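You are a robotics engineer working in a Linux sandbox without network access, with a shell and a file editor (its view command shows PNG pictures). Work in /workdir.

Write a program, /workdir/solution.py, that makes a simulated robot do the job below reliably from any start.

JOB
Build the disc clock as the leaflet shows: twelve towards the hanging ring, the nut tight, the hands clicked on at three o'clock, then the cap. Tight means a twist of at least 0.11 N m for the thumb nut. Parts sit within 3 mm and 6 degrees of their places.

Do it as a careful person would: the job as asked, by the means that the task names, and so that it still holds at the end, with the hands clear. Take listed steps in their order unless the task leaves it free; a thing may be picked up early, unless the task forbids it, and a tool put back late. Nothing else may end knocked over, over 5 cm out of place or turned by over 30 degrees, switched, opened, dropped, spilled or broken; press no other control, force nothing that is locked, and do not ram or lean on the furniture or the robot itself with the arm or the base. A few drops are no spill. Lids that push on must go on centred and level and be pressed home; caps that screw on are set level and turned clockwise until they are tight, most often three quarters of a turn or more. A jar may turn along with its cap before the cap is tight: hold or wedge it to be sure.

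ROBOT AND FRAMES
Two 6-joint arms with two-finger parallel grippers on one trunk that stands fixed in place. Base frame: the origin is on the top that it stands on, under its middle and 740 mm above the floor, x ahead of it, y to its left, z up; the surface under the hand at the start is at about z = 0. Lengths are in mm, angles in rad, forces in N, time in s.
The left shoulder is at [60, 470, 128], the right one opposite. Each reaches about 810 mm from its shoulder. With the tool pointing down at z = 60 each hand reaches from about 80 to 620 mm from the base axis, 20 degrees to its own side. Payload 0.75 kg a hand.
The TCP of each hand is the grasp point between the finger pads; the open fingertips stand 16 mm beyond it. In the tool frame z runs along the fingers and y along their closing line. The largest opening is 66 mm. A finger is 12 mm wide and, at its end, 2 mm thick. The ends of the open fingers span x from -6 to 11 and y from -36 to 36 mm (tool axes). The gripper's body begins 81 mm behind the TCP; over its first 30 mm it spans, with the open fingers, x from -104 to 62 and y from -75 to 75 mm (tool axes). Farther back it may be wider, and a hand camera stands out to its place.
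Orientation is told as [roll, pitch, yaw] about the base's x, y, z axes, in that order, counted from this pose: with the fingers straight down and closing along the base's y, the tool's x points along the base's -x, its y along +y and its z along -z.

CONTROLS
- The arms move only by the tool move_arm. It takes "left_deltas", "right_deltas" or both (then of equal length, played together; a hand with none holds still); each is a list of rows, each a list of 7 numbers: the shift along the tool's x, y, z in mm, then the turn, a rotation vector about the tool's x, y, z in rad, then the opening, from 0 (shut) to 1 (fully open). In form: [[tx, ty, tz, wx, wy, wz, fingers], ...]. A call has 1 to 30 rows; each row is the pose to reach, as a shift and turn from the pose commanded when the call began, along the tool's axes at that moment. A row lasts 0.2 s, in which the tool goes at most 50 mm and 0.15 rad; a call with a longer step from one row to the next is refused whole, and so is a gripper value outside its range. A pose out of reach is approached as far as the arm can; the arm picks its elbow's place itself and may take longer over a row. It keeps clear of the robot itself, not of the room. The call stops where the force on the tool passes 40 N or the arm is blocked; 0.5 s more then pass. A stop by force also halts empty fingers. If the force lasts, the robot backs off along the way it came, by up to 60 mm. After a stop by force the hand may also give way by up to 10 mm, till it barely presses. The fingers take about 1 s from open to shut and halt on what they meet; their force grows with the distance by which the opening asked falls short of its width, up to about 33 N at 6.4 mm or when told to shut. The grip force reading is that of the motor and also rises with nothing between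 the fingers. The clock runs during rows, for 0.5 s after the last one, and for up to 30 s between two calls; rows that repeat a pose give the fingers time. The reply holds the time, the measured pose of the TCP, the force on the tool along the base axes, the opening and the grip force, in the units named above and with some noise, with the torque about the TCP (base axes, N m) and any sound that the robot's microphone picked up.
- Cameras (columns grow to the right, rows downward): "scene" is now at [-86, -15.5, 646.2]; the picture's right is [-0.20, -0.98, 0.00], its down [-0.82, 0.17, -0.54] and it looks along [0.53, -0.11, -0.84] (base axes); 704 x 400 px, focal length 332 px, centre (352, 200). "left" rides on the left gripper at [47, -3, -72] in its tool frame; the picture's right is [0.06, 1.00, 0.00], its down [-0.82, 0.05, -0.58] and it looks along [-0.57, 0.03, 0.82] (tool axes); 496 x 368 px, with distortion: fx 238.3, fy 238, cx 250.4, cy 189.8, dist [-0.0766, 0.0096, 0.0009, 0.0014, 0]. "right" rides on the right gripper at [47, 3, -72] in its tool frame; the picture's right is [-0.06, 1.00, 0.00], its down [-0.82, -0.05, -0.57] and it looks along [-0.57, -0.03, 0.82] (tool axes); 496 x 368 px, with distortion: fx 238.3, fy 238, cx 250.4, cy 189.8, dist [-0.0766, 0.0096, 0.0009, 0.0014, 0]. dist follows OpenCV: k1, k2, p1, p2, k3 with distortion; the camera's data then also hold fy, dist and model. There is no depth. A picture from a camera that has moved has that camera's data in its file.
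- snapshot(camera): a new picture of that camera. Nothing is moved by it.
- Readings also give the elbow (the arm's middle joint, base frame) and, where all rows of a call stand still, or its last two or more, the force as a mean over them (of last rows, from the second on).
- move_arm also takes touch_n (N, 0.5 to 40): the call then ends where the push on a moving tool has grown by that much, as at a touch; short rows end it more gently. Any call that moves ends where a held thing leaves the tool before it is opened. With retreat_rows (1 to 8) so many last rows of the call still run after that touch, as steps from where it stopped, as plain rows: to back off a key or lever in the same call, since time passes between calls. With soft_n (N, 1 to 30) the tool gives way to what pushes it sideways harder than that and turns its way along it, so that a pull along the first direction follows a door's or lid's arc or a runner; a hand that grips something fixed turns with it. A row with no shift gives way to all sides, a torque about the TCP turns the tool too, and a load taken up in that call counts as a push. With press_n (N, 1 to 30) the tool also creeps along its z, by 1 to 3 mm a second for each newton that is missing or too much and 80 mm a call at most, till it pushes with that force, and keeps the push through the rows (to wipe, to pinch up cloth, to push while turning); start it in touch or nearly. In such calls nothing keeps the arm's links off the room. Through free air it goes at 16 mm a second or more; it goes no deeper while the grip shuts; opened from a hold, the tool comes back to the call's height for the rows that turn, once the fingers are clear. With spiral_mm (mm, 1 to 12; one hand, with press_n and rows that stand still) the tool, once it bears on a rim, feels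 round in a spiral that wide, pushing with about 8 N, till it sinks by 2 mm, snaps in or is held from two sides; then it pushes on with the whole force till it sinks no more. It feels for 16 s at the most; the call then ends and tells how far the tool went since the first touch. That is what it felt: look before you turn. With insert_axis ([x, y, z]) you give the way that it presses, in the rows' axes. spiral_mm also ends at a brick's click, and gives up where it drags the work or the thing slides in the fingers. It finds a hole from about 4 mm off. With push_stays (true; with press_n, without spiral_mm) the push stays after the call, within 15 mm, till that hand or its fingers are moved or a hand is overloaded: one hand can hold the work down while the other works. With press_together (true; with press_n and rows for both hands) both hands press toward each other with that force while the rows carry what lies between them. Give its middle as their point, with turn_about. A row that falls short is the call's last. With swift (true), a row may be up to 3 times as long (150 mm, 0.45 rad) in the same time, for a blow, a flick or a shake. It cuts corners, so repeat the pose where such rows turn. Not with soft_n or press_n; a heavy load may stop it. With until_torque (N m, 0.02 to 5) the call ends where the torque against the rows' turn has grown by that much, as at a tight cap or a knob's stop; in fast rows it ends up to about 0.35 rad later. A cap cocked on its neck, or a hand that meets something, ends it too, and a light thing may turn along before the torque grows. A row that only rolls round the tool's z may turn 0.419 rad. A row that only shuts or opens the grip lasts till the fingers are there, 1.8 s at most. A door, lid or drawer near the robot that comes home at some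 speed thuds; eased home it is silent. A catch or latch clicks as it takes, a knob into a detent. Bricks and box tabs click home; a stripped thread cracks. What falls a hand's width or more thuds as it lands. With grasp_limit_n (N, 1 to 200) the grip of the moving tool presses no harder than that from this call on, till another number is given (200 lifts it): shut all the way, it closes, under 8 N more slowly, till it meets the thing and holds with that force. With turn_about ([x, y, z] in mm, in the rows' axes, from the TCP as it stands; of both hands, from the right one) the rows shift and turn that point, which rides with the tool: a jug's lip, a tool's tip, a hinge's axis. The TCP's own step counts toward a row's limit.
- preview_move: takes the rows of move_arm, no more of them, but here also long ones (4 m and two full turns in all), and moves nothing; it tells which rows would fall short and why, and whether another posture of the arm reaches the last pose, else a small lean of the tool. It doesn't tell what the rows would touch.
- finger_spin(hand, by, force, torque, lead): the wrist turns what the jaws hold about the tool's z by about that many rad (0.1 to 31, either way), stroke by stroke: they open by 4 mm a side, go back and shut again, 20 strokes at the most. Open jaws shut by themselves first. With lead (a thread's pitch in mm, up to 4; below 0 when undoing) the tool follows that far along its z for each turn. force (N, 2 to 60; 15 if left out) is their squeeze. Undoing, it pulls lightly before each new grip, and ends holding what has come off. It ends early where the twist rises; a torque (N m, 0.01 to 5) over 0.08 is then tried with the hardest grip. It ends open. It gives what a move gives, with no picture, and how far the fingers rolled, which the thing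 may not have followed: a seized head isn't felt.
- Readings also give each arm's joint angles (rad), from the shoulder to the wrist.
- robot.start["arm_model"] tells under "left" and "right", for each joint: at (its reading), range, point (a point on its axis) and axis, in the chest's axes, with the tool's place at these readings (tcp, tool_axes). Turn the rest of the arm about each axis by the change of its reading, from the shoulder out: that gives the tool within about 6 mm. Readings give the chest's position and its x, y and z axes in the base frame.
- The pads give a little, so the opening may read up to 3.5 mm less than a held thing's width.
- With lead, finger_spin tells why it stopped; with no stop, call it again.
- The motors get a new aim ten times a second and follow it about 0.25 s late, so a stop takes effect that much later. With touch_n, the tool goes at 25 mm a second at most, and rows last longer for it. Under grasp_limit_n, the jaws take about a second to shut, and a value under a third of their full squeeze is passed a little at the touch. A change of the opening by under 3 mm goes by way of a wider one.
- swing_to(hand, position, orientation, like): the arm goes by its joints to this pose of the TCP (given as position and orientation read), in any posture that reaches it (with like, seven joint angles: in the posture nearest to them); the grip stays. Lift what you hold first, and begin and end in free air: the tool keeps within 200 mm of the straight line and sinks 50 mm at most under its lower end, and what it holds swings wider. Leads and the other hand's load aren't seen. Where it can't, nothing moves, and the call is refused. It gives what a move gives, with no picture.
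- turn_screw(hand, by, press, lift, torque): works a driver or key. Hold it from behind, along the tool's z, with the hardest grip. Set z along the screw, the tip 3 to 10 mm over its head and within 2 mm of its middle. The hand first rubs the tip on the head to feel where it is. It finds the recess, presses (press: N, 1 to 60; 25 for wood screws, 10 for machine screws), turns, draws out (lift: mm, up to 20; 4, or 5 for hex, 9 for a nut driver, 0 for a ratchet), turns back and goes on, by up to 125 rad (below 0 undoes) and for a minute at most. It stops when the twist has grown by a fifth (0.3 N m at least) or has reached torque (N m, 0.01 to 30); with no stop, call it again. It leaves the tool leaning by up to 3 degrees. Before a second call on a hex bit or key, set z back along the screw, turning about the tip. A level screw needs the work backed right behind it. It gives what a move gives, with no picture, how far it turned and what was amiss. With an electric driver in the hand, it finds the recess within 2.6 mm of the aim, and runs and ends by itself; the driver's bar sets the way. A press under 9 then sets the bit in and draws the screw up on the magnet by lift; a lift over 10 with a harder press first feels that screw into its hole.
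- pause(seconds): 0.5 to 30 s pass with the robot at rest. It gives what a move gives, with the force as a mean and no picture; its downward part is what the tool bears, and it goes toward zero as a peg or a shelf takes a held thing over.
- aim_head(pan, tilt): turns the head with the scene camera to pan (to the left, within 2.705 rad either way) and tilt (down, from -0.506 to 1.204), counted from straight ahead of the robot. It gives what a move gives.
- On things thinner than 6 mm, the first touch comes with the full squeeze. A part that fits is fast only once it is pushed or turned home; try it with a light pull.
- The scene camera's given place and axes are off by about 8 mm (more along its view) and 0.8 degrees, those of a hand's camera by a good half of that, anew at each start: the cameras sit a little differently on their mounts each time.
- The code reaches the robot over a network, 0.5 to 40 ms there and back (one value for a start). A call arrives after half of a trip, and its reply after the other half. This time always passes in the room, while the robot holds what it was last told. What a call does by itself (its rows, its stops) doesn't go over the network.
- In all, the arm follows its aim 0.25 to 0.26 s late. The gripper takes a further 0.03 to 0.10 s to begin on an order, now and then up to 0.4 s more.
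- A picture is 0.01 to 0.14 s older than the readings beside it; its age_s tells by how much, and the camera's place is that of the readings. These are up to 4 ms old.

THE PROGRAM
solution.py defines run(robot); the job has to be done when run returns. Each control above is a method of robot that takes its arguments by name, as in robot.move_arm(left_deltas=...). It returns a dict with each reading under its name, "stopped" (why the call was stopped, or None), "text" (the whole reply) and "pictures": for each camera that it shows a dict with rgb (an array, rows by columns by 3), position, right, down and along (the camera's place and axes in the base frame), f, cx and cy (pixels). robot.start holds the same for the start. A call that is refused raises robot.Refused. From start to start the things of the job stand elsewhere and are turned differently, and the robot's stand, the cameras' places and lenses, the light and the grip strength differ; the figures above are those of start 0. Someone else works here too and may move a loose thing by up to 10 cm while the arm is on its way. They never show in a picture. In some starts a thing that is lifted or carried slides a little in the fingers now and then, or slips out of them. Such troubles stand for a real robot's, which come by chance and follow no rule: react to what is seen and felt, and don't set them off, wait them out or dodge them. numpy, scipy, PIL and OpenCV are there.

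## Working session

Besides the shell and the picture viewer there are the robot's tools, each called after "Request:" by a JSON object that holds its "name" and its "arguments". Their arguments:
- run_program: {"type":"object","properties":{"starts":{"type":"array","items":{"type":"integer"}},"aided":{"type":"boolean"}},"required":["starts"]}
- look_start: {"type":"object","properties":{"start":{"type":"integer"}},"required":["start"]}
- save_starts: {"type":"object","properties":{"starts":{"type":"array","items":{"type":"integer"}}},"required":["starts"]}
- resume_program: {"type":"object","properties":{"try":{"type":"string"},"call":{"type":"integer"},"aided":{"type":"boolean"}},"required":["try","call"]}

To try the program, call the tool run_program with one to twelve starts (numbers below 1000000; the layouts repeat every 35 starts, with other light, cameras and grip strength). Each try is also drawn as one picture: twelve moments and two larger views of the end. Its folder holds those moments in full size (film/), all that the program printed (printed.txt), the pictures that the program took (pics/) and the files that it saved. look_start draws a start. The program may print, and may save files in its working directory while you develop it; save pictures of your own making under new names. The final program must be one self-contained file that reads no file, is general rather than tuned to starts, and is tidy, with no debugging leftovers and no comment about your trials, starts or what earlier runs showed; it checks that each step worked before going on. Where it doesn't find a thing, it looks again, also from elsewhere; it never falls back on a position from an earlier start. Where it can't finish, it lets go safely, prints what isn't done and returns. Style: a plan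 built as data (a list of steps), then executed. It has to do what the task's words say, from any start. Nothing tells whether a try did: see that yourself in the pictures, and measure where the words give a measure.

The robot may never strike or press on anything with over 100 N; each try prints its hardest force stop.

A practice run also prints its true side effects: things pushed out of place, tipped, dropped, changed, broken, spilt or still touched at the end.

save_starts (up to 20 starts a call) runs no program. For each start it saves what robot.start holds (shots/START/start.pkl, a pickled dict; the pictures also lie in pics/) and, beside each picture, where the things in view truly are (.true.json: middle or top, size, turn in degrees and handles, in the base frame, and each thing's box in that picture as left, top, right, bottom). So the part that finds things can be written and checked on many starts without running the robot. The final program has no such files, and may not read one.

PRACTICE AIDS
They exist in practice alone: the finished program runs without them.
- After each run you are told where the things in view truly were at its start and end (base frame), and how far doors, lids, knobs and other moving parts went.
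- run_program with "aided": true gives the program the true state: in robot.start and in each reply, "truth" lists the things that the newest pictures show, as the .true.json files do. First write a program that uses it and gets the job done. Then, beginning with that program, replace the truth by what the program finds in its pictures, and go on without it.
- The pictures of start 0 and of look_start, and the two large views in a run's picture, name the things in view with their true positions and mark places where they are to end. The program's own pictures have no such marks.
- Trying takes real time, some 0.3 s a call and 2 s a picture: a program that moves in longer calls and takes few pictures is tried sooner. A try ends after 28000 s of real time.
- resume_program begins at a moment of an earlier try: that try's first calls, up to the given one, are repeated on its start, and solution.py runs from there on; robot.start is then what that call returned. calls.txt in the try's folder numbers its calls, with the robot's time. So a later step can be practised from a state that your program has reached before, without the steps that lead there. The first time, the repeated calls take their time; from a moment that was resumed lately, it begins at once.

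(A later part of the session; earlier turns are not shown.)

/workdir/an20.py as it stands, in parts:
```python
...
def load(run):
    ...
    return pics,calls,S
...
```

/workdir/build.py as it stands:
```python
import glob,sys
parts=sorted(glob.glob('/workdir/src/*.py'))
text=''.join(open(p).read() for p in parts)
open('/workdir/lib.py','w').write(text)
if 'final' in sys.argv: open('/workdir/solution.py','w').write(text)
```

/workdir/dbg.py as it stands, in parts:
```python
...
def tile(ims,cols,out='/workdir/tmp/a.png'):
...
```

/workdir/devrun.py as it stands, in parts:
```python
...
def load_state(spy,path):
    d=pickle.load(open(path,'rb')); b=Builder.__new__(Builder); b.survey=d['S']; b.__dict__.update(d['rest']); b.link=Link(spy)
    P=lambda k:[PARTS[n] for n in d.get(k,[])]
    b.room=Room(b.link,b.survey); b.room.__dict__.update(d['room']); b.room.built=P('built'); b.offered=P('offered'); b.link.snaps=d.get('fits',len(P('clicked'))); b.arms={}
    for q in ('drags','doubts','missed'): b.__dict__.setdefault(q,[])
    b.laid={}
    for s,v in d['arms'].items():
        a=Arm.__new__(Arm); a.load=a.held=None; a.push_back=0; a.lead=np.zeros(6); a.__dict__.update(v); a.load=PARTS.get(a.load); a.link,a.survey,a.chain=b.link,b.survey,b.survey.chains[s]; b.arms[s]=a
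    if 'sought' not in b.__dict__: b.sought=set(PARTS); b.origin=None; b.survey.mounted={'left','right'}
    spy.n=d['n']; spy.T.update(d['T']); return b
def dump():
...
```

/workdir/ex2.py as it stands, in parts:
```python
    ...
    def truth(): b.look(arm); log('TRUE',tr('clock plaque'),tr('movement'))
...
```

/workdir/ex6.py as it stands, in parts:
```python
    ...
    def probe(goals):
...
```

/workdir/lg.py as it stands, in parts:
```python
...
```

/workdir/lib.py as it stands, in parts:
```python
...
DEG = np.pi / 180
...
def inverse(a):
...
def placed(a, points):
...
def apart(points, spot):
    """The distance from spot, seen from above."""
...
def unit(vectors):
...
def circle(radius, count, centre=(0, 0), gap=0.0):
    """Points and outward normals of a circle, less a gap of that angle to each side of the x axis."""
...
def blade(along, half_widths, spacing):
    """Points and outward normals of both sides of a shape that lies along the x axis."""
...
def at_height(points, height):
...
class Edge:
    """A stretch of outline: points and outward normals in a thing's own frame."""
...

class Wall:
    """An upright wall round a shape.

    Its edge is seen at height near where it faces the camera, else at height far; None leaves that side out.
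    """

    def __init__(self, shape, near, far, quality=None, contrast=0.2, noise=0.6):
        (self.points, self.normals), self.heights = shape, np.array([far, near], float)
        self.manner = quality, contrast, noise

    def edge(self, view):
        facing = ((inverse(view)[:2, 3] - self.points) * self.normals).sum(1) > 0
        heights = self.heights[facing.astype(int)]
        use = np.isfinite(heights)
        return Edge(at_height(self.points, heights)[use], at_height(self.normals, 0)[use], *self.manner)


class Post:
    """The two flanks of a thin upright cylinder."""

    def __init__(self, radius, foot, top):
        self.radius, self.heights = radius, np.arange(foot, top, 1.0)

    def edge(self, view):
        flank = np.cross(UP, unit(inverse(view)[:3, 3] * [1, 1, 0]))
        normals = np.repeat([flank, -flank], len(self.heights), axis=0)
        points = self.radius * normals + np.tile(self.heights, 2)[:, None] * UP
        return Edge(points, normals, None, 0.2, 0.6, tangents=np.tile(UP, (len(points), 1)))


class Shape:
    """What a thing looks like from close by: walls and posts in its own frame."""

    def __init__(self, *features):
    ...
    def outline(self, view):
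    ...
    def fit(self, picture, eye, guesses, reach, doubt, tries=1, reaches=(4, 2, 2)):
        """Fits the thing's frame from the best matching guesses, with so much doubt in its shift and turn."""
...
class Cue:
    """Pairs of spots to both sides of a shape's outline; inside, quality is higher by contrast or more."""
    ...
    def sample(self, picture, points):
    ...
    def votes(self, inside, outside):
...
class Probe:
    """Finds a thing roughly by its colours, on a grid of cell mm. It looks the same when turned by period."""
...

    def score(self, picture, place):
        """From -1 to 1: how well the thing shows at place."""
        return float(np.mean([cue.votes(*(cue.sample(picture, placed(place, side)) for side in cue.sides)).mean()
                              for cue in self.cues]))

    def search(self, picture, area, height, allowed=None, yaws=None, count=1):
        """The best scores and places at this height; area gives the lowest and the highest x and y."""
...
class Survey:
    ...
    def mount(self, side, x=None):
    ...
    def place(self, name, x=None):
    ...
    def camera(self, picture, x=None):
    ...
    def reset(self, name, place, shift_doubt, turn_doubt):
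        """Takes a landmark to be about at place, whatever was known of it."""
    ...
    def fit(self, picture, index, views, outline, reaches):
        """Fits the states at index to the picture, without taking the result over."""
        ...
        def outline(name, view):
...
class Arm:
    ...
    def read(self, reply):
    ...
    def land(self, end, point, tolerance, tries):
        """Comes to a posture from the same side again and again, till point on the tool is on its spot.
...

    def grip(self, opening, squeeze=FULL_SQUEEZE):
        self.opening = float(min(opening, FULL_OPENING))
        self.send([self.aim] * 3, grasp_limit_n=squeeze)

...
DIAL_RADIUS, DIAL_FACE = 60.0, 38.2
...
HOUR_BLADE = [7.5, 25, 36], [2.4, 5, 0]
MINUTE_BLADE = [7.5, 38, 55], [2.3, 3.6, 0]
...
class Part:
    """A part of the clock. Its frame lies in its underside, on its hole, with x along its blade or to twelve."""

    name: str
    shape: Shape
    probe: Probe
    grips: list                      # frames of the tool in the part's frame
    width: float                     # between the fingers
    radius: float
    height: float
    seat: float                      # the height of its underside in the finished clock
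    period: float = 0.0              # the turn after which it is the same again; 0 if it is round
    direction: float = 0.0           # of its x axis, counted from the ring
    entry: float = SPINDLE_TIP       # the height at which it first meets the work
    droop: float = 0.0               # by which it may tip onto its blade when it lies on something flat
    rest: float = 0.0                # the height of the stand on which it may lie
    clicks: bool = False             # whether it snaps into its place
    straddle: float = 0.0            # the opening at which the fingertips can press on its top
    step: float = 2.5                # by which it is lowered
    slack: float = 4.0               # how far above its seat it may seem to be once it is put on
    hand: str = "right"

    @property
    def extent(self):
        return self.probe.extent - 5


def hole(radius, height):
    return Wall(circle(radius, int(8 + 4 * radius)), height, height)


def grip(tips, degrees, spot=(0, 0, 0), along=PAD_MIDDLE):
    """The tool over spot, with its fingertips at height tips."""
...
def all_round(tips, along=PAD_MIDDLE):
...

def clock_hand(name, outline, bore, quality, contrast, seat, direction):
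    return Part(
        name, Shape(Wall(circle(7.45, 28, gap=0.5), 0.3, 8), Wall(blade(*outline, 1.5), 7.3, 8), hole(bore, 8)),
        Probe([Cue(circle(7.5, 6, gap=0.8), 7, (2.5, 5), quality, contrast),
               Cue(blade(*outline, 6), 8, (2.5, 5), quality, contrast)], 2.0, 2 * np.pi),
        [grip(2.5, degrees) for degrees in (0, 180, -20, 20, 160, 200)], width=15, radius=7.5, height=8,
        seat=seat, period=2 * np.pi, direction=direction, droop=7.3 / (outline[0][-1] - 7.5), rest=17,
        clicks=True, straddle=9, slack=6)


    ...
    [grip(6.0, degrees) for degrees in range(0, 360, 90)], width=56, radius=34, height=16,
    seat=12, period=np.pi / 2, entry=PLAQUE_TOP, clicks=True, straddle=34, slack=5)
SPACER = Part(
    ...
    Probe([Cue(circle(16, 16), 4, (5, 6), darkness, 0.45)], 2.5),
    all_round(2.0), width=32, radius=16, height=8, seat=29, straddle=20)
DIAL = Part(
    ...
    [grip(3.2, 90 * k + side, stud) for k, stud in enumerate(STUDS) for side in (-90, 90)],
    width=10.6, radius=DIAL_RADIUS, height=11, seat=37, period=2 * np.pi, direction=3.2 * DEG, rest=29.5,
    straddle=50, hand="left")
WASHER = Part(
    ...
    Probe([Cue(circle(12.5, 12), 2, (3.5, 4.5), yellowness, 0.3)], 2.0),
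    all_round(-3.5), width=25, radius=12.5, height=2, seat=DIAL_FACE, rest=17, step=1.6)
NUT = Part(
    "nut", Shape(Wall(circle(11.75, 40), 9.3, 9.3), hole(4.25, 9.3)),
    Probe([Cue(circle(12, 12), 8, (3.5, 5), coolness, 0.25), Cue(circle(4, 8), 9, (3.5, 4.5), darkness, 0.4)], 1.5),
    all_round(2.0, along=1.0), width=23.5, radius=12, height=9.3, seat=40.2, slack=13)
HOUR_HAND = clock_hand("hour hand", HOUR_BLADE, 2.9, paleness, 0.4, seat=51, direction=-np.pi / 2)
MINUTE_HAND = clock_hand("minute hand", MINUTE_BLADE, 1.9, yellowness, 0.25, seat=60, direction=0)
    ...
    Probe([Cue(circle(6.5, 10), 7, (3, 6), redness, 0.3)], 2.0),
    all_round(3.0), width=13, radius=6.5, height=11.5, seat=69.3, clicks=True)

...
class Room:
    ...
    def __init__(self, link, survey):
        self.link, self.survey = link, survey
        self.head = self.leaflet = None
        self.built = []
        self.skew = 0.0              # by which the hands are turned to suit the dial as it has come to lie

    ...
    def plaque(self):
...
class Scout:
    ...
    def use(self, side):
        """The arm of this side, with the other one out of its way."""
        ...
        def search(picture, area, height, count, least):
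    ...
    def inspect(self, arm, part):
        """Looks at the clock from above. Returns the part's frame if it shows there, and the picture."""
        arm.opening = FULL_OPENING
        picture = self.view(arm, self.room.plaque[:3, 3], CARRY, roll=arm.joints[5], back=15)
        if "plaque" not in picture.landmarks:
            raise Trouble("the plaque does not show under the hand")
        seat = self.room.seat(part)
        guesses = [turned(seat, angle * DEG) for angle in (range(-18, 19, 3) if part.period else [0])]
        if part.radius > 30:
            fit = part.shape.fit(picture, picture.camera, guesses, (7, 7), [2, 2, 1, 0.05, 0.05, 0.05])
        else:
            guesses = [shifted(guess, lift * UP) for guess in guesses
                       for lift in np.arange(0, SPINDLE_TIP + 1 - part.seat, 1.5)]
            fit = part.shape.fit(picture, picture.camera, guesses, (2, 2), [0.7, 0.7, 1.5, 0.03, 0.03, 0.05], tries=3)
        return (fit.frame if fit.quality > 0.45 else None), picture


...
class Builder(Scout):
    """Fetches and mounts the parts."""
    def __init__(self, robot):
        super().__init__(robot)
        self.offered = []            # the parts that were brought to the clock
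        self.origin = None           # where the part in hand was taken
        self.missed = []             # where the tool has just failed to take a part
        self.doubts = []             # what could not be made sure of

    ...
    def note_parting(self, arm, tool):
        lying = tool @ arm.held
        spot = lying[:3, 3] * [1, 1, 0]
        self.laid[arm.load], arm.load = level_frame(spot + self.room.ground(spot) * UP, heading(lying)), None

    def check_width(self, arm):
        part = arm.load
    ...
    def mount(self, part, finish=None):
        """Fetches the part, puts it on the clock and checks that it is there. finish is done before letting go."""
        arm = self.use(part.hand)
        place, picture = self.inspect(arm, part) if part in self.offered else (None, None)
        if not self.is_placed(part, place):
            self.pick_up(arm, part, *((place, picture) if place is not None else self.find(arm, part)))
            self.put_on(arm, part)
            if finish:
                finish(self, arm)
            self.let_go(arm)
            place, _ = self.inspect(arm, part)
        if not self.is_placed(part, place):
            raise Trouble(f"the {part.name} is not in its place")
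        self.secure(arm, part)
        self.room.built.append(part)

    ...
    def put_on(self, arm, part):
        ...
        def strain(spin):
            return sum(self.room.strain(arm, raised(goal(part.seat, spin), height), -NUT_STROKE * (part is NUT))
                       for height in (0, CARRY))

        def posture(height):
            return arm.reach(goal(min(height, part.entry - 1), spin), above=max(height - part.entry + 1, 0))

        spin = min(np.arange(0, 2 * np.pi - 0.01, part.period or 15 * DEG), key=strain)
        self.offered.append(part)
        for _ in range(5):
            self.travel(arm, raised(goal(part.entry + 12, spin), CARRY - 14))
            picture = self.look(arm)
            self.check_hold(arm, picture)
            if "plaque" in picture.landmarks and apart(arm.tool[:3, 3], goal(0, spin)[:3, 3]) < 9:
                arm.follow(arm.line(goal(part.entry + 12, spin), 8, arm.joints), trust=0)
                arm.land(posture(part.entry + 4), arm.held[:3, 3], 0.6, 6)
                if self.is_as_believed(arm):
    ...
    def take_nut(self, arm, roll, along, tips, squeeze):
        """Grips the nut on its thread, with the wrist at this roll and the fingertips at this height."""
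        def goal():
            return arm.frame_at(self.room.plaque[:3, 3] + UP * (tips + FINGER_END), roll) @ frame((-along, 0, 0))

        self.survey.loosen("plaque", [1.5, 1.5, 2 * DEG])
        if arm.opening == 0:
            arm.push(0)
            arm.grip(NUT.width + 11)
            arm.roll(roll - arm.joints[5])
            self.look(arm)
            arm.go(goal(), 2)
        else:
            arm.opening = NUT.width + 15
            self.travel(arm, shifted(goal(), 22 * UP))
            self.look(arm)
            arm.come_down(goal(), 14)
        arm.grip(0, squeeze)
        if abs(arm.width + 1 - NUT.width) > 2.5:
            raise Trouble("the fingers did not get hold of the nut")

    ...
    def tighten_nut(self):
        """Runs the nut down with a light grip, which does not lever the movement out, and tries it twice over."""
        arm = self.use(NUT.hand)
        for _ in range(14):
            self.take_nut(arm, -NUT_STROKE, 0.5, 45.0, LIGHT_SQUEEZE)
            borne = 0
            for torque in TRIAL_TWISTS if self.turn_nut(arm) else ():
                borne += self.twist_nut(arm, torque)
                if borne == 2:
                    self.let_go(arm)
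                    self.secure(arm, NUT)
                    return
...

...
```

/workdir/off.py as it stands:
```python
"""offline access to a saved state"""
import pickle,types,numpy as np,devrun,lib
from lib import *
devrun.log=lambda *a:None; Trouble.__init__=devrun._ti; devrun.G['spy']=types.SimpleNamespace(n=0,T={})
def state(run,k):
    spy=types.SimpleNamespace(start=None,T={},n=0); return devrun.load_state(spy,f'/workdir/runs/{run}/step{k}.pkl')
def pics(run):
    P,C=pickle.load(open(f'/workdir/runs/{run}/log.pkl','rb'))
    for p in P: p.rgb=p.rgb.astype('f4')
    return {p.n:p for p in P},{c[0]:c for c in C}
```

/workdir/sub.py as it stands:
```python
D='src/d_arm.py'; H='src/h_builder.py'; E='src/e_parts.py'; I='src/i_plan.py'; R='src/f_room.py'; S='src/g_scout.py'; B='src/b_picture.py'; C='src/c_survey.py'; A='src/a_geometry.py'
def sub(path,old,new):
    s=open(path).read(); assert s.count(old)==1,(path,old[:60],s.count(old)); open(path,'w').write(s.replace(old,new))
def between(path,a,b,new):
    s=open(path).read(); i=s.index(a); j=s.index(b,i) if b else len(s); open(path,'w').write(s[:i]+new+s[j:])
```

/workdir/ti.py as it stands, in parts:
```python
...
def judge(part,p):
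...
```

```bash
cd /workdir && cat > tcd.py <<'EOF'
import glob,re,sys,numpy as np
np.set_printoptions(precision=2,suppress=True,linewidth=200)
V=lambda s:np.array(s.split(),float)
R={}
for f in sorted(glob.glob(f'runs/{sys.argv[1]}_*/log.txt')):
    part=None; land=None
    for l in open(f):
        m=re.search(r'(pick_up|put_on) > (.*)',l)
        if m: part=m[2] if m[1]=='pick_up' else None
        m=re.search(r' land \[(.*?)\] tip \[(.*?)\]',l)
        if m: land=V(m[1])
        m=re.search(r'come_down err \[(.*?)\] tip \[(.*?)\]',l)
        if m and part:
            e,p=V(m[1]),V(m[2]); sh=np.array([60,470 if part=='dial' else -470]); r=p[:2]-sh; d=np.linalg.norm(r); r/=d; t=np.array([-r[1],r[0]])
            R.setdefault(part,[]).append([d,land[:2]@r,land[:2]@t,e[:2]@r,e[:2]@t,e[2]])
for k,v in R.items():
    v=np.array(v); print(f'{k:12s}',len(v),'mean',v.mean(0),'sd',v.std(0)[1:],'max',np.abs(v[:,3:]).max(0))
v=np.vstack(list(R.values()))
for a,b in ((150,250),(250,300),(300,350),(350,420),(420,600)):
    w=v[(v[:,0]>=a)&(v[:,0]<b)]; print(a,b,len(w),w.mean(0),w.std(0)[1:])
EOF
python3 tcd.py '04[25]'; python3 lg.py 045_start135 194 206 'sight_land|travel|fit' 150 | cut -c1-150;  python3 lg.py 045_start128 246 268 'sight_land|travel|fit' 150 | cut -c1-150
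```

```text
movement     27 mean [322.23  -0.88   0.06  -0.77  -0.03  -0.33] sd [0.55 0.72 0.82 1.38 0.48] max [2.59 3.55 1.2 ]
spacer       27 mean [286.06  -0.73   0.25  -0.59   0.49  -0.01] sd [0.79 0.63 1.15 0.99 0.89] max [2.92 2.77 2.  ]
dial         21 mean [277.85  -0.73  -0.14  -0.52  -0.18  -0.44] sd [0.56 0.57 0.87 0.69 0.62] max [1.8  1.89 1.3 ]
washer       21 mean [282.72  -0.58   0.05  -0.6    0.28   0.03] sd [0.69 0.52 1.08 0.74 0.52] max [2.79 1.6  1.  ]
nut          23 mean [229.22  -0.64  -0.03  -0.69   0.26   0.04] sd [0.6  0.76 1.06 0.91 0.77] max [3.21 2.64 2.5 ]
hour hand    21 mean [295.28  -0.77  -0.06  -0.84   0.03  -0.17] sd [0.56 0.62 1.15 0.95 0.46] max [2.84 1.91 1.1 ]
minute hand  20 mean [335.07  -0.86  -0.07  -0.67  -0.17  -0.03] sd [0.8  0.66 0.76 0.83 0.58] max [2.   1.91 1.4 ]
cap          20 mean [303.75  -0.88  -0.    -0.78   0.01  -0.28] sd [0.47 0.58 0.71 0.74 0.6 ] max [2.1  1.51 2.  ]
150 250 42 [215.29  -0.57  -0.08  -0.83  -0.    -0.04] [0.63 0.65 0.96 1.01 0.82]
250 300 56 [276.45  -0.79  -0.05  -0.54   0.01  -0.14] [0.6  0.65 0.99 0.97 0.58]
300 350 51 [320.35  -0.84   0.09  -0.69   0.17  -0.16] [0.66 0.65 0.95 0.85 0.57]
350 420 24 [369.64  -0.91   0.13  -0.81   0.31  -0.32] [0.7  0.66 0.86 1.14 0.7 ]
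420 600 5 [488.72  -0.53   0.33  -0.3    0.47  -0.38] [0.59 0.49 1.47 0.87 0.44]
194 inspect washer [-0. 0.1 -0.6] y-0.0 t0.9 <[195. 36. 38.] y-19 t0> <[195.4 36. 0.] y86 t0>
194 ===== 10 start the nut on its thread
194 search #4 0.98[190. -257.]
196 search #196 1.00[185. -252.]
196 locate nut [185.2 -254.8 8.9] y0.0 t0.1 <[186. -255. 9.] y118 t0> probe 1.00
196 pick_up > nut
198 locate nut [185.2 -254.9 9.] y0.0 t0.1 <[186. -255. 9.] y118 t0> probe 1.00
200 land [-0.9 0.2 -0.6] tip [185.2 -254.8 23.7] F0.2 T-0.04 w38.8
203 push 0 tip [185. -255.8 9.6] F-0.7 T0.00 w38.8
203 come_down err [-1.1 -0.9 -1.4] tip [185. -255.8 9.6] F-0.7 T0.00 w38.8
204 grip 0 tip [185.1 -255.7 9.7] F-0.7 T-0.01 w0.0
204 TROUBLE the fingers did not get hold of the nut
205 grip 11.0 tip [185.1 -255.5 9.8] F-0.8 T0.03 w11.0
206 go err [-0.3 0.4 2.6] tip [184.8 -255. 30.4] F-1.9 T-0.03 w11.0
246 inspect washer [0.2 0.2 -0.6] y-0.0 t0.9 <[156. 45. 38.] y-26 t0> <[155.2 45.1 0.] y12 t0>
246 ===== 10 start the nut on its thread
246 search #4 0.77[131. -76.]
248 search #248 0.37[148. -80.]
248 locate nut None <[104. -294. -2.] y-170 t49>
248 locate nut None <[104. -294. -2.] y-170 t49>
250 search #250 0.61[89. -185.] 0.52[101. -299.] 0.47[82. -204.]
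252 search #252 0.80[88. -178.]
252 locate nut None <[104. -294. -2.] y-170 t49>
252 locate nut None <[104. -294. -2.] y-170 t49>
254 search #254 0.55[102. -298.]
254 locate nut [101.9 -297.9 0.2] y-0.0 t0.1 <[104. -294. -2.] y-170 t49> probe 0.40
254 pick_up > nut
256 locate nut [101.4 -292.3 6.5] y-0.2 t39.5 <[104. -294. -2.] y-170 t49> probe 0.46
258 locate nut [101.5 -291.5 8.5] y0.2 t47.7 <[104. -294. -2.] y-170 t49> probe 0.42
260 land [0.6 -0.7 -1.] tip [102.1 -294.6 21.3] F-0.3 T0.03 w38.1
263 push 0 tip [101.6 -293.8 9.5] F-1.5 T0.05 w38.1
263 come_down err [0.1 0.2 0.5] tip [101.6 -293.8 9.5] F-1.5 T0.05 w38.1
264 grip 0 tip [102.5 -294. 9.5] F-0.3 T-0.03 w22.4
265 go err [-0.4 0.4 2.9] part [-54.8 -334.8 25.] F-2.4 T0.00 w22.4
266 check_hold > was [-2.3 0. 17.] y-90.6 t47.7 truth-in-tool [-0.2 -1.8 27.9] <[103. -293. 14.] y-170 t49>
266 TROUBLE the nut does not sit straight in the fingers
266 lay_down > nut
```

```bash
cd /workdir && cat > /tmp/t.py <<'EOF'
import sys; sys.argv=['x']
from ti import *
for part,key in ((NUT,'tight'),(MOVEMENT,'empty'),(DIAL,'tight'),(SPACER,'spacer')):
    R=[]
    for run,item in data:
        if key in item:
            p=item[key]; p.rgb=p.rgb.astype('f4'); R.append(judge(part,p)); p.__dict__.pop('edge_maps',None); p.rgb=p.rgb.astype('u1')
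    R=np.array(R); print(part.name,key); print(np.sort(R,0).T.round(2)[[0,2,4]].tolist())
EOF
python3 /tmp/t.py; grep -h "inspect nut" runs/04[25]*/log.txt | cut -c1-60 | awk '{print $3,$4,$5,$6,$7,$8,$9}' | sort | uniq | head -40 | tr '\n' ';'
```

```text
29
nut tight
[[0.85, 0.86, 0.86, 0.88, 0.88, 0.88, 0.89, 0.89, 0.89, 0.89, 0.89, 0.89, 0.91, 0.91, 0.91, 0.91, 0.91, 0.92, 0.92, 0.92, 0.92, 0.92, 0.92, 0.94, 0.94], [0.36, 0.5, 0.66, 0.7, 1.05, 1.16, 1.16, 1.31, 1.43, 1.54, 1.59, 1.61, 1.64, 1.64, 1.65, 1.72, 1.83, 1.9, 1.96, 2.0, 2.18, 2.21, 2.23, 2.27, 2.52], [-0.33, -0.32, -0.25, -0.25, -0.23, -0.22, -0.21, -0.2, -0.2, -0.19, -0.19, -0.19, -0.19, -0.17, -0.17, -0.16, -0.16, -0.15, -0.14, -0.14, -0.14, -0.11, -0.09, -0.07, -0.05]]
movement empty
[[0.0, 0.0, 0.16, 0.2, 0.31, 0.32, 0.33, 0.35, 0.35, 0.35, 0.35, 0.35, 0.36, 0.36, 0.37, 0.37, 0.37, 0.41, 0.42, 0.44, 0.45, 0.45, 0.46, 0.54, 0.58, 0.63, 0.88, 0.89, 0.92], [-1.31, -1.23, -1.04, -0.88, -0.84, -0.57, -0.55, -0.47, -0.46, -0.35, -0.26, -0.22, -0.2, -0.19, -0.17, -0.16, -0.13, -0.12, -0.11, -0.08, -0.06, -0.03, -0.0, 0.0, 0.0, 0.02, 0.07, 0.27, 0.35], [-0.36, -0.29, -0.2, -0.17, -0.16, -0.12, -0.11, -0.1, -0.1, -0.07, 0.0, 0.0, 0.0, 0.01, 0.01, 0.02, 0.02, 0.03, 0.24, 0.26, 0.27, 0.28, 0.3, 0.3, 0.32, 0.33, 0.39, 0.4, 0.4]]
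dial tight
[[0.83, 0.84, 0.84, 0.86, 0.86, 0.86, 0.87, 0.87, 0.87, 0.88, 0.88, 0.88, 0.88, 0.89, 0.89, 0.89, 0.89, 0.89, 0.9, 0.9, 0.9, 0.9, 0.91, 0.91, 0.91], [-0.55, -0.42, -0.39, -0.37, -0.36, -0.36, -0.34, -0.33, -0.32, -0.32, -0.31, -0.29, -0.28, -0.28, -0.25, -0.25, -0.24, -0.19, -0.17, -0.11, -0.11, -0.09, -0.07, -0.06, 0.03], [0.73, 0.74, 0.75, 0.76, 0.78, 0.79, 0.79, 0.79, 0.79, 0.8, 0.8, 0.82, 0.83, 0.83, 0.83, 0.83, 0.83, 0.83, 0.83, 0.83, 0.83, 0.84, 0.85, 0.87, 0.88]]
spacer spacer
[[0.53, 0.59, 0.6, 0.6, 0.62, 0.62, 0.62, 0.62, 0.63, 0.64, 0.64, 0.64, 0.66, 0.66, 0.66, 0.66, 0.66, 0.67, 0.67, 0.68, 0.68, 0.7, 0.7, 0.71, 0.74, 0.75, 0.77, 0.84], [-1.84, -1.75, -1.67, -1.37, -1.36, -1.35, -1.32, -1.31, -1.28, -1.28, -1.28, -1.24, -1.18, -1.18, -1.15, -1.13, -1.04, -1.04, -0.88, -0.85, -0.82, -0.78, -0.74, -0.73, -0.62, -0.54, -0.3, 0.05], [-1.0, -1.0, -1.0, -1.0, -1.0, -1.0, -0.99, -0.99, -0.99, -0.99, -0.99, -0.99, -0.99, -0.99, -0.99, -0.99, -0.98, -0.97, -0.97, -0.97, -0.95, -0.95, -0.95, -0.94, -0.94, -0.94, -0.88, -0.88]]
nut [ 0.4 -1.1 8.8] y0.0 t0.5;nut [ 1.5 -2.1 -2.6] y0.0 t1.1;nut [-0.1 -0. 7.7] y-0.0 t0.3 <[195.;nut [-0.1 0.6 7.3] y0.0 t0.2 <[170.;nut [-0.1 1.2 8.5] y-0.0 t0.5 <[187.;nut [-0.2 0.5 7.6] y-0.0 t0.1 <[154.;nut [-0.2 0.6 7.4] y0.0 t0.2 <[167.;nut [-0.3 0.5 7.7] y-0.0 t0.2 <[144.;nut [-0.4 0.5 7.6] y-0.0 t0.1 <[150.;nut [-0.4 0.5 7.9] y0.0 t0.4 <[206.;nut [-0.4 0.6 7.4] y0.0 t0.2 <[159.;nut [-0.4 0.6 7.5] y0.0 t0.2 <[152.;nut [-0.5 0.5 7.8] y-0.0 t0.1 <[166.;nut [-0.6 -0.4 8.7] y-0.0 t0.3 <[213.;nut [-0.7 1.1 8.5] y0.0 t0.8 <[194.;nut [-0.8 -0.2 7.8] y-0.0 t0.1 <[159.;nut [-1. -0.5 8.6] y0.0 t0.7 <[226.;nut [-1. -0.7 9.9] y0.0 t0.7 <[151.;nut [0.7 0.5 8.8] y-0.0 t0.2 <[192.;nut [0.9 0.7 8.6] y-0.0 t0.6 <[208.;nut [1.1 0.7 8.6] y-0.0 t0.2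 <[145.;
```

```bash
cd /workdir && cat > /tmp/e.py <<'EOF'
from sub import *
sub(B,'''    def score(self, picture, place):
        """From -1 to 1: how well the thing shows at place."""
        return float(np.mean([cue.votes(*(cue.sample(picture, placed(place, side)) for side in cue.sides)).mean()
                              for cue in self.cues]))
''','''    def scores(self, picture, place):
        """For each cue, from -1 to 1: how well the thing shows at place."""
        return [cue.votes(*(cue.sample(picture, placed(place, side)) for side in cue.sides)).mean()
                for cue in self.cues]

    def score(self, picture, place):
        return float(np.mean(self.scores(picture, place)))
''')
sub(E,'''    seat: float                      # the height of its underside in the finished clock
''','''    seat: float                      # the height of its underside in the finished clock
    proof: tuple                     # the least share of its outline and the least scores that show it there
''')
sub(E,"def clock_hand(name, outline, bore, quality, contrast, seat, direction):","def clock_hand(name, outline, bore, quality, contrast, seat, direction):")
sub(E,"        seat=seat, period=2 * np.pi, direction=direction, droop=7.3 / (outline[0][-1] - 7.5), rest=17,\n        clicks=True, straddle=9, slack=6)",
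"        seat=seat, proof=(0.5, 0.3, 0.62), period=2 * np.pi, direction=direction, droop=7.3 / (outline[0][-1] - 7.5),\n        rest=17, clicks=True, straddle=9, slack=6)")
sub(E,"seat=12, period","seat=12, proof=(0.5, 0.62), period")
sub(E,"seat=29, straddle","seat=29, proof=(0.46,), straddle")
sub(E,"seat=37, period=2 * np.pi, direction=3.2 * DEG, rest=29.5,\n    straddle=50","seat=37, proof=(0.45,), period=2 * np.pi, direction=3.2 * DEG,\n    rest=29.5, straddle=50")
sub(E,"seat=DIAL_FACE, rest","seat=DIAL_FACE, proof=(0.35, 0.55), rest")
sub(E,"all_round(2.0, along=1.0), width=23.5, radius=12, height=9.3, seat=40.2, slack","all_round(2.0, along=2.0), width=23.5, radius=12, height=9.3, seat=40.2, proof=(0.6, -0.5), slack")
sub(E,"seat=69.3, clicks","seat=69.3, proof=(0.45, 0.5), clicks")
sub(S,'''        return (fit.frame if fit.quality > 0.45 else None), picture''','''        signs = zip([fit.quality, *part.probe.scores(picture, fit.frame)], part.proof)
        return (fit.frame if all(sign > least for sign, least in signs) else None), picture''')
sub(H,"self.offered = []            # the parts that were brought to the clock","self.offered = set()         # the parts that have left the hand at the clock")
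sub(H,"self.offered.append(part)","self.offered.add(part)")
sub(H,'''        lying = tool @ arm.held
        spot = lying[:3, 3] * [1, 1, 0]
''','''        lying = tool @ arm.held
        spot = lying[:3, 3] * [1, 1, 0]
        if apart(spot, self.room.plaque[:3, 3]) > 45:
            self.offered.discard(arm.load)
''')
sub(H,'''        if abs(arm.width + 1 - NUT.width) > 2.5:
            raise''','''        if arm.width < NUT.width / 2:
            self.room.built.discard(NUT)
        if abs(arm.width + 1 - NUT.width) > 2.5:
            raise''')
sub(H,'''        arm = self.use(NUT.hand)
        for _ in range(14):
''','''        arm = self.use(NUT.hand)
        if NUT not in self.room.built:
            self.mount(NUT, Builder.turn_nut)
        for _ in range(14):
''')
sub(H,"self.room.built.append(part)","self.room.built.add(part)")
sub(R,"self.built = []","self.built = set()")
sub('/workdir/devrun.py',"b.room.built=P('built'); b.offered=P('offered')","b.room.built=set(P('built')); b.offered=set(P('offered'))")
EOF
python3 /tmp/e.py && python3 build.py; cat pv.py | head -30; python3 pv.py 043_start49:386,388,454,456+043_start50:357,359,393,395+043_start54:324,326 0.8 - 1 4 nodots
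```

```text
"""pv.py run n[,n..] [scale] [x0,y0,x1,y1] [gamma] [cols]: logged pictures with their fits"""
import sys,pickle,numpy as np,cv2
from dbg import *
def main(items,sc=2,box=None,gamma=1,cols=2,dots=True):
    ims=[];cache={}
    for run,n in items:
        if run not in cache: cache[run]=pickle.load(open(f'/workdir/runs/{run}/log.pkl','rb'))[0]
        p=[p for p in cache[run] if p.n==n][-1]
        im=show(p,None,sc,None,gamma,mask=False)
        if dots:
            for (f,fr,q),c in zip(p.fits,[(0,255,0),(0,0,255),(255,255,0),(255,0,255)]*3):
                for a in f: cv2.circle(im,tuple(int(v) for v in (a+.5)*sc),1,c,-1)
        if box: im=im[int(box[1]*sc):int(box[3]*sc),int(box[0]*sc):int(box[2]*sc)]
        ims.append(label(im,f'{run} #{n}'))
    tile(ims,cols)
if __name__=='__main__':
    a=sys.argv; items=[(x.split(':')[0],int(n)) for x in a[1].split('+') for n in x.split(':')[1].split(',')]
    main(items,float(a[2]) if len(a)>2 else 1.5,[int(v) for v in a[3].split(',')] if len(a)>3 and a[3]!='-' else None,float(a[4]) if len(a)>4 else 1,int(a[5]) if len(a)>5 else 2,len(a)<7)
```

View /workdir/tmp/a.png

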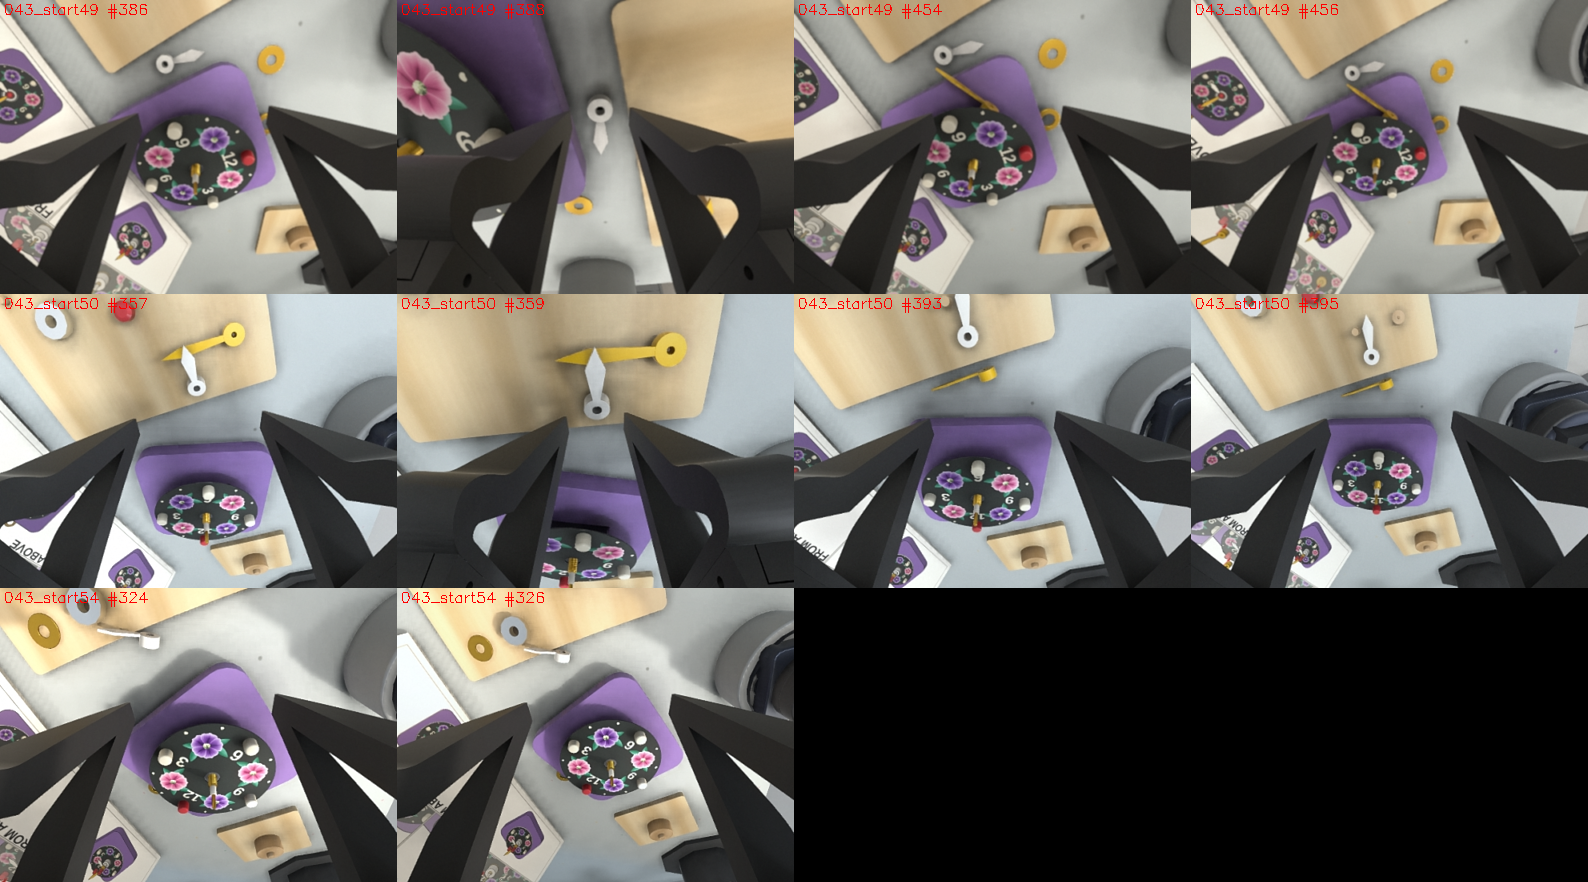

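```bash
cd /workdir && cat > /tmp/e.py <<'EOF'
from sub import *
between(B,'class Wall:','class Post:','''class Wall:
    """An upright wall round a shape.

    From above, its edge is seen at height near where it faces the camera, else at height far.
    None leaves that side out.
    """

    def __init__(self, shape, near, far, quality=None, contrast=0.2, noise=0.6):
        (self.points, self.normals), (self.near, self.far) = shape, np.array([near, far], float)
        self.manner = quality, contrast, noise

    def edge(self, view):
        eye = inverse(view)[:3, 3]
        facing = ((eye[:2] - self.points) * self.normals).sum(1) > 0
        use = np.r_[facing != (eye[2] < self.near), facing != (eye[2] > self.far)]
        points = np.r_[at_height(self.points, self.near), at_height(self.points, self.far)]
        use &= np.isfinite(points[:, 2])
        return Edge(points[use], np.tile(at_height(self.normals, 0), (2, 1))[use], *self.manner)


class Bore:
    """The mouth of a hole, at whichever end faces the camera."""

    def __init__(self, radius, height):
        self.shape, self.height = circle(radius, int(8 + 4 * radius)), height

    def edge(self, view):
        rise = unit(inverse(view)[:3, 3])[2]
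        mouth = None if abs(rise) < 0.4 else self.height * (rise > 0)
        return Wall(self.shape, mouth, mouth).edge(view)


''')
sub(B,'"""The two flanks of a thin upright cylinder."""','"""The two flanks of an upright cylinder."""')
between(E,'def hole(','def grip(','')
import re
s=open(E).read(); s=s.replace('hole(','Bore('); open(E,'w').write(s)
EOF
python3 /tmp/e.py; python3 build.py; python3 ti.py spacer nut 'hour hand' cap | cut -c1-120; cat dbg.py | head -40; grep -n "minute hand\|hour hand" runs/043_start*/printed.txt
```

```text
29
spacer      pos n28 min  0.53  0.28 -1.84  0.59 -1.00 | med  0.66  0.80 -1.16  1.52 -0.99 | max  0.84  1.27  0.05  2.26 
spacer      neg n29 min  0.21  0.31 12.55  0.11  0.19 | med  0.30  1.41 14.72  0.40  0.27 | max  0.42  2.11 17.88  0.86 
nut         pos n25 min  0.77  0.07  7.31  0.11 -0.18 -0.84 | med  0.94  0.73  7.89  0.22  0.00  0.05 | max  0.98  1.33 
nut         neg n27 min  0.29  1.60 -3.29  0.15 -0.95 -1.00 | med  0.68  3.05 -2.31  1.73 -0.83 -0.84 | max  0.75  3.34 
hour hand   pos n25 min  0.65  0.01  0.73  0.02  0.59  0.81 | med  0.79  0.82  2.27  0.44  0.97  1.00 | max  0.89  1.44 
hour hand   neg n25 min  0.23  0.42  0.19  0.05 -0.60 -0.34 | med  0.32  1.57  1.34  0.41  0.31  0.01 | max  0.48  2.33 
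cap         pos n25 min  0.81  0.15 -1.38  0.01  1.00 | med  0.94  1.05  0.88  0.11  1.00 | max  1.00  1.61  2.79  0.19 
cap         neg n25 min  0.00  0.00  0.00  0.00 -0.95 | med  0.00  1.24  0.00  0.00 -0.75 | max  0.00  1.40  1.50  0.00 
import pickle,numpy as np,cv2,time
from lib import *
np.set_printoptions(precision=2,suppress=True,linewidth=200)
def truthplace(t):
    a=np.radians(t['yaw']); c=np.array(t['centre'],float)
    if t['name']=='clock plaque': c=c-9*bearing(a+np.pi/2); c[2]=0; return level_frame(c,a+np.pi/2)
    if t['name']=='clock parts board': c[2]=0; return level_frame(c,a+np.pi/2)
    return level_frame(c,a)
def show(pic,fit=None,sc=2,box=None,gamma=1,mask=True,views=None):
    im=cv2.resize((255*(pic.rgb[:,:,::-1]/255)**gamma).astype('u1'),None,fx=sc,fy=sc,interpolation=cv2.INTER_CUBIC)
    if mask:
        m=cv2.resize(pic.clear,None,fx=sc,fy=sc,interpolation=cv2.INTER_NEAREST)
        cs,_=cv2.findContours(m,cv2.RETR_LIST,cv2.CHAIN_APPROX_SIMPLE); cv2.drawContours(im,cs,-1,(255,128,0),1)
    for f in ([] if fit is None else fit if isinstance(fit,list) else [fit]):
        for n,e in f.edges:
            for a in e.found: cv2.circle(im,tuple(int(v) for v in (a+.5)*sc),1,(0,255,0),-1)
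    if box is not None: im=im[max(0,int(box[1]*sc)):int(box[3]*sc),max(0,int(box[0]*sc)):int(box[2]*sc)]
    return im
def tile(ims,cols,out='/workdir/tmp/a.png'):
    H=max(i.shape[0] for i in ims);W=max(i.shape[1] for i in ims)
    ims=[np.pad(i,((0,H-i.shape[0]),(0,W-i.shape[1]),(0,0))) for i in ims]
    while len(ims)%cols: ims.append(ims[0]*0)
    cv2.imwrite(out,np.vstack([np.hstack(ims[i:i+cols]) for i in range(0,len(ims),cols)]))
def label(im,t): im=np.ascontiguousarray(im); cv2.putText(im,str(t),(3,14),0,.5,(0,0,255),1); return im
def ortho(pic,place,z,half,res=0.25):
    a=np.arange(-half,half,res)+res/2; X,Y=np.meshgrid(a,-a)
    P=placed(place,np.stack([X,Y,np.full_like(X,z)],-1)); px=pic.project(P)
    return np.ascontiguousarray(np.clip(pic.colours(px),0,255).astype('u1')[:,:,::-1])
def gridon(im,half,res,step=10):
    for v in np.arange(-half//step*step,half+1,step):
        k=int(round((v+half)/res)); 
        cv2.line(im,(k,0),(k,6),(0,255,0),1); cv2.line(im,(0,k),(6,k),(0,255,0),1)
    return im
def tframe(t):
    n=t['name']; a=np.radians(t['yaw']); c=np.array(t['centre'],float); c[2]=t['foot_top_z'][0]
    if n=='hour hand': c-=14.5*bearing(a)
    if n=='minute hand': a+=np.pi/2; c-=24.5*bearing(a)
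    if n in('painted dial','clock plaque','clock leaflet'): a+=np.pi/2
    if n=='clock plaque': c-=9*bearing(a)
    return level_frame(c,a)
runs/043_start49/printed.txt:7:hour hand1@384 from [213. -14.] to [223.0, -42.0, 4.0] t180 FAIL 46
runs/043_start49/printed.txt:8:minute hand1@452 from [200.  -5.] to [229.0, -10.0, 25.0] t90 FAIL 111
runs/043_start49/printed.txt:13:['251:the fingers did not get hold of the washer', '397:the fingers did not get hold of the hour hand', '415:the fingers did not get hold of the hour hand', '430:the fingers did not get hold of the hour hand', '492:the minute hand is no longer where it was seen', '526:the minute hand is no longer where it was seen', '563:the minute hand is no longer where it was seen'] real 1295 cpu 59
runs/043_start50/printed.txt:7:hour hand1@338 from [177. -34.] to [172.0, -77.0, 7.0] t7 ok 12
runs/043_start50/printed.txt:8:hour hand2@355 from [161. -89.] to [160.0, -110.0, 19.0] t17 FAIL 18
runs/043_start50/printed.txt:9:minute hand1@391 from [156. -59.] to [175.0, -68.0, 5.0] t90 FAIL 53
runs/043_start50/printed.txt:14:['359:the hour hand is no longer where it was seen', '366:the hour hand is no longer where it was seen', '373:the hour hand is no longer where it was seen', '399:the minute hand is no longer where it was seen', '413:the fingers did not get hold of the minute hand', '444:the minute hand is no longer where it was seen'] real 952 cpu 37
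runs/043_start54/printed.txt:7:hour hand1@322 from [172. -39.] to [210.0, -78.0, 12.0] t84 FAIL 15
```

```bash
cd /workdir && cat > tt.py <<'EOF'
from off import *
from dbg import show,tile,label
import time,os
CASES=[('043_start49',386,HOUR_HAND,(213,-14)),('043_start49',388,HOUR_HAND,(213,-14)),('043_start49',454,MINUTE_HAND,(200,-5)),('043_start49',456,MINUTE_HAND,(200,-5)),
('043_start50',340,HOUR_HAND,(177,-34)),('043_start50',357,HOUR_HAND,(161,-89)),('043_start50',359,HOUR_HAND,(161,-89)),('043_start50',393,MINUTE_HAND,(156,-59)),('043_start50',395,MINUTE_HAND,(156,-59)),('043_start54',324,HOUR_HAND,(172,-39)),('043_start54',326,HOUR_HAND,(172,-39))]
if not os.path.exists('tmp/tt.pkl'):
    out=[];cache={}
    for run,n,part,spot in CASES:
        if run not in cache: cache={run:pics(run)[0]}
        out.append(cache[run][n])
    pickle.dump(out,open('tmp/tt.pkl','wb'))
PICS=pickle.load(open('tmp/tt.pkl','rb'))
def shape(outline,bore): return Shape(Wall(circle(7.45,28),0.2,7.9),Post(7.45,1.5,7),Wall(blade(*outline,1.5),7.3,8),Bore(bore,8))
SH={HOUR_HAND:shape(HOUR_BLADE,2.9),MINUTE_HAND:shape(MINUTE_BLADE,1.9)}
HUB={HOUR_HAND:Probe([Cue(circle(7.5,10),6,(3,4.5),paleness,0.3)],2.0),MINUTE_HAND:Probe([Cue(circle(7.5,10),6,(3,4.5),yellowness,0.25)],2.0)}
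if __name__=='__main__':
  for (run,n,part,spot),p in zip(CASES,PICS):
    b=state(run,9); b.survey.reset('plaque',p.plaque,1,1); b.survey.reset('board',p.board,1,1)
    t=p.truth[part.name]; spot=np.array(spot)
    f=HUB[part].search(p,(spot-70,spot+70),4,b.room.may_lie,count=6)
    print(run,n,part.name,t['centre'],t['yaw'],t['tilt'],' '.join(f'{s:.2f}{g[:2,3].round()}' for s,g in f))
EOF
python3 tt.py
```

```text
043_start49 386 hour hand [223.0, -42.0, 4.0] 172.0 180 0.98[257.  22.] 0.79[235. -40.] 0.65[213. -36.] 0.62[255.  38.] 0.55[279.  36.] 0.47[207.  56.]
043_start49 388 hour hand [223.0, -42.0, 4.0] 172.0 180 0.65[237. -40.] 0.62[217. -36.] 0.56[257.  46.] 0.54[259. -34.] 0.48[251.  26.] 0.47[283.  44.]
043_start49 454 minute hand [229.0, -10.0, 25.0] 123.0 90 0.74[218.  15.] 0.63[204.  41.] 0.57[240. -25.] 0.52[230.  -7.] 0.52[168.  37.] 0.47[140.  -9.]
043_start49 456 minute hand [229.0, -10.0, 25.0] 123.0 90 0.61[240. -23.] 0.56[168.  37.] 0.54[164.  63.] 0.54[232.  -9.] 0.49[140.  -9.] 0.47[156. -13.]
043_start50 340 hour hand [172.0, -77.0, 7.0] -92.0 7 0.97[187.  24.] 0.65[173. -84.] 0.63[173. -60.] 0.56[213.  30.] 0.42[197. -86.] 0.37[191. -46.]
043_start50 357 hour hand [160.0, -110.0, 19.0] -94.0 17 0.78[ 161. -113.] 0.68[161. -91.] 0.48[ 141. -111.] 0.42[ 145. -133.] 0.42[ 197. -147.] 0.38[197. -87.]
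043_start50 359 hour hand [160.0, -110.0, 19.0] -94.0 17 0.79[ 161. -113.] 0.65[163. -91.] 0.53[ 141. -111.] 0.44[151. -37.] 0.42[ 145. -133.] 0.38[ 195. -115.]
043_start50 393 minute hand [175.0, -68.0, 5.0] -176.0 90 0.85[152. -67.] 0.34[138. -29.] 0.33[102. -87.] 0.32[166. -37.] 0.32[154. -33.] 0.31[182. -41.]
043_start50 395 minute hand [175.0, -68.0, 5.0] -176.0 90 0.89[152. -67.] 0.33[102. -87.] 0.33[104.   3.] 0.32[166. -37.] 0.32[152. -33.] 0.31[138. -29.]
043_start54 324 hour hand [210.0, -78.0, 12.0] -29.0 84 0.73[236.  31.] 0.62[188. -21.] 0.50[184.  17.] 0.44[198.  17.] 0.44[200. -93.] 0.42[164. -29.]
043_start54 326 hour hand [210.0, -78.0, 12.0] -29.0 84 0.64[188. -21.] 0.46[200. -93.] 0.43[202. -71.] 0.42[176. -25.] 0.40[162. -29.] 0.40[220. -51.]
```

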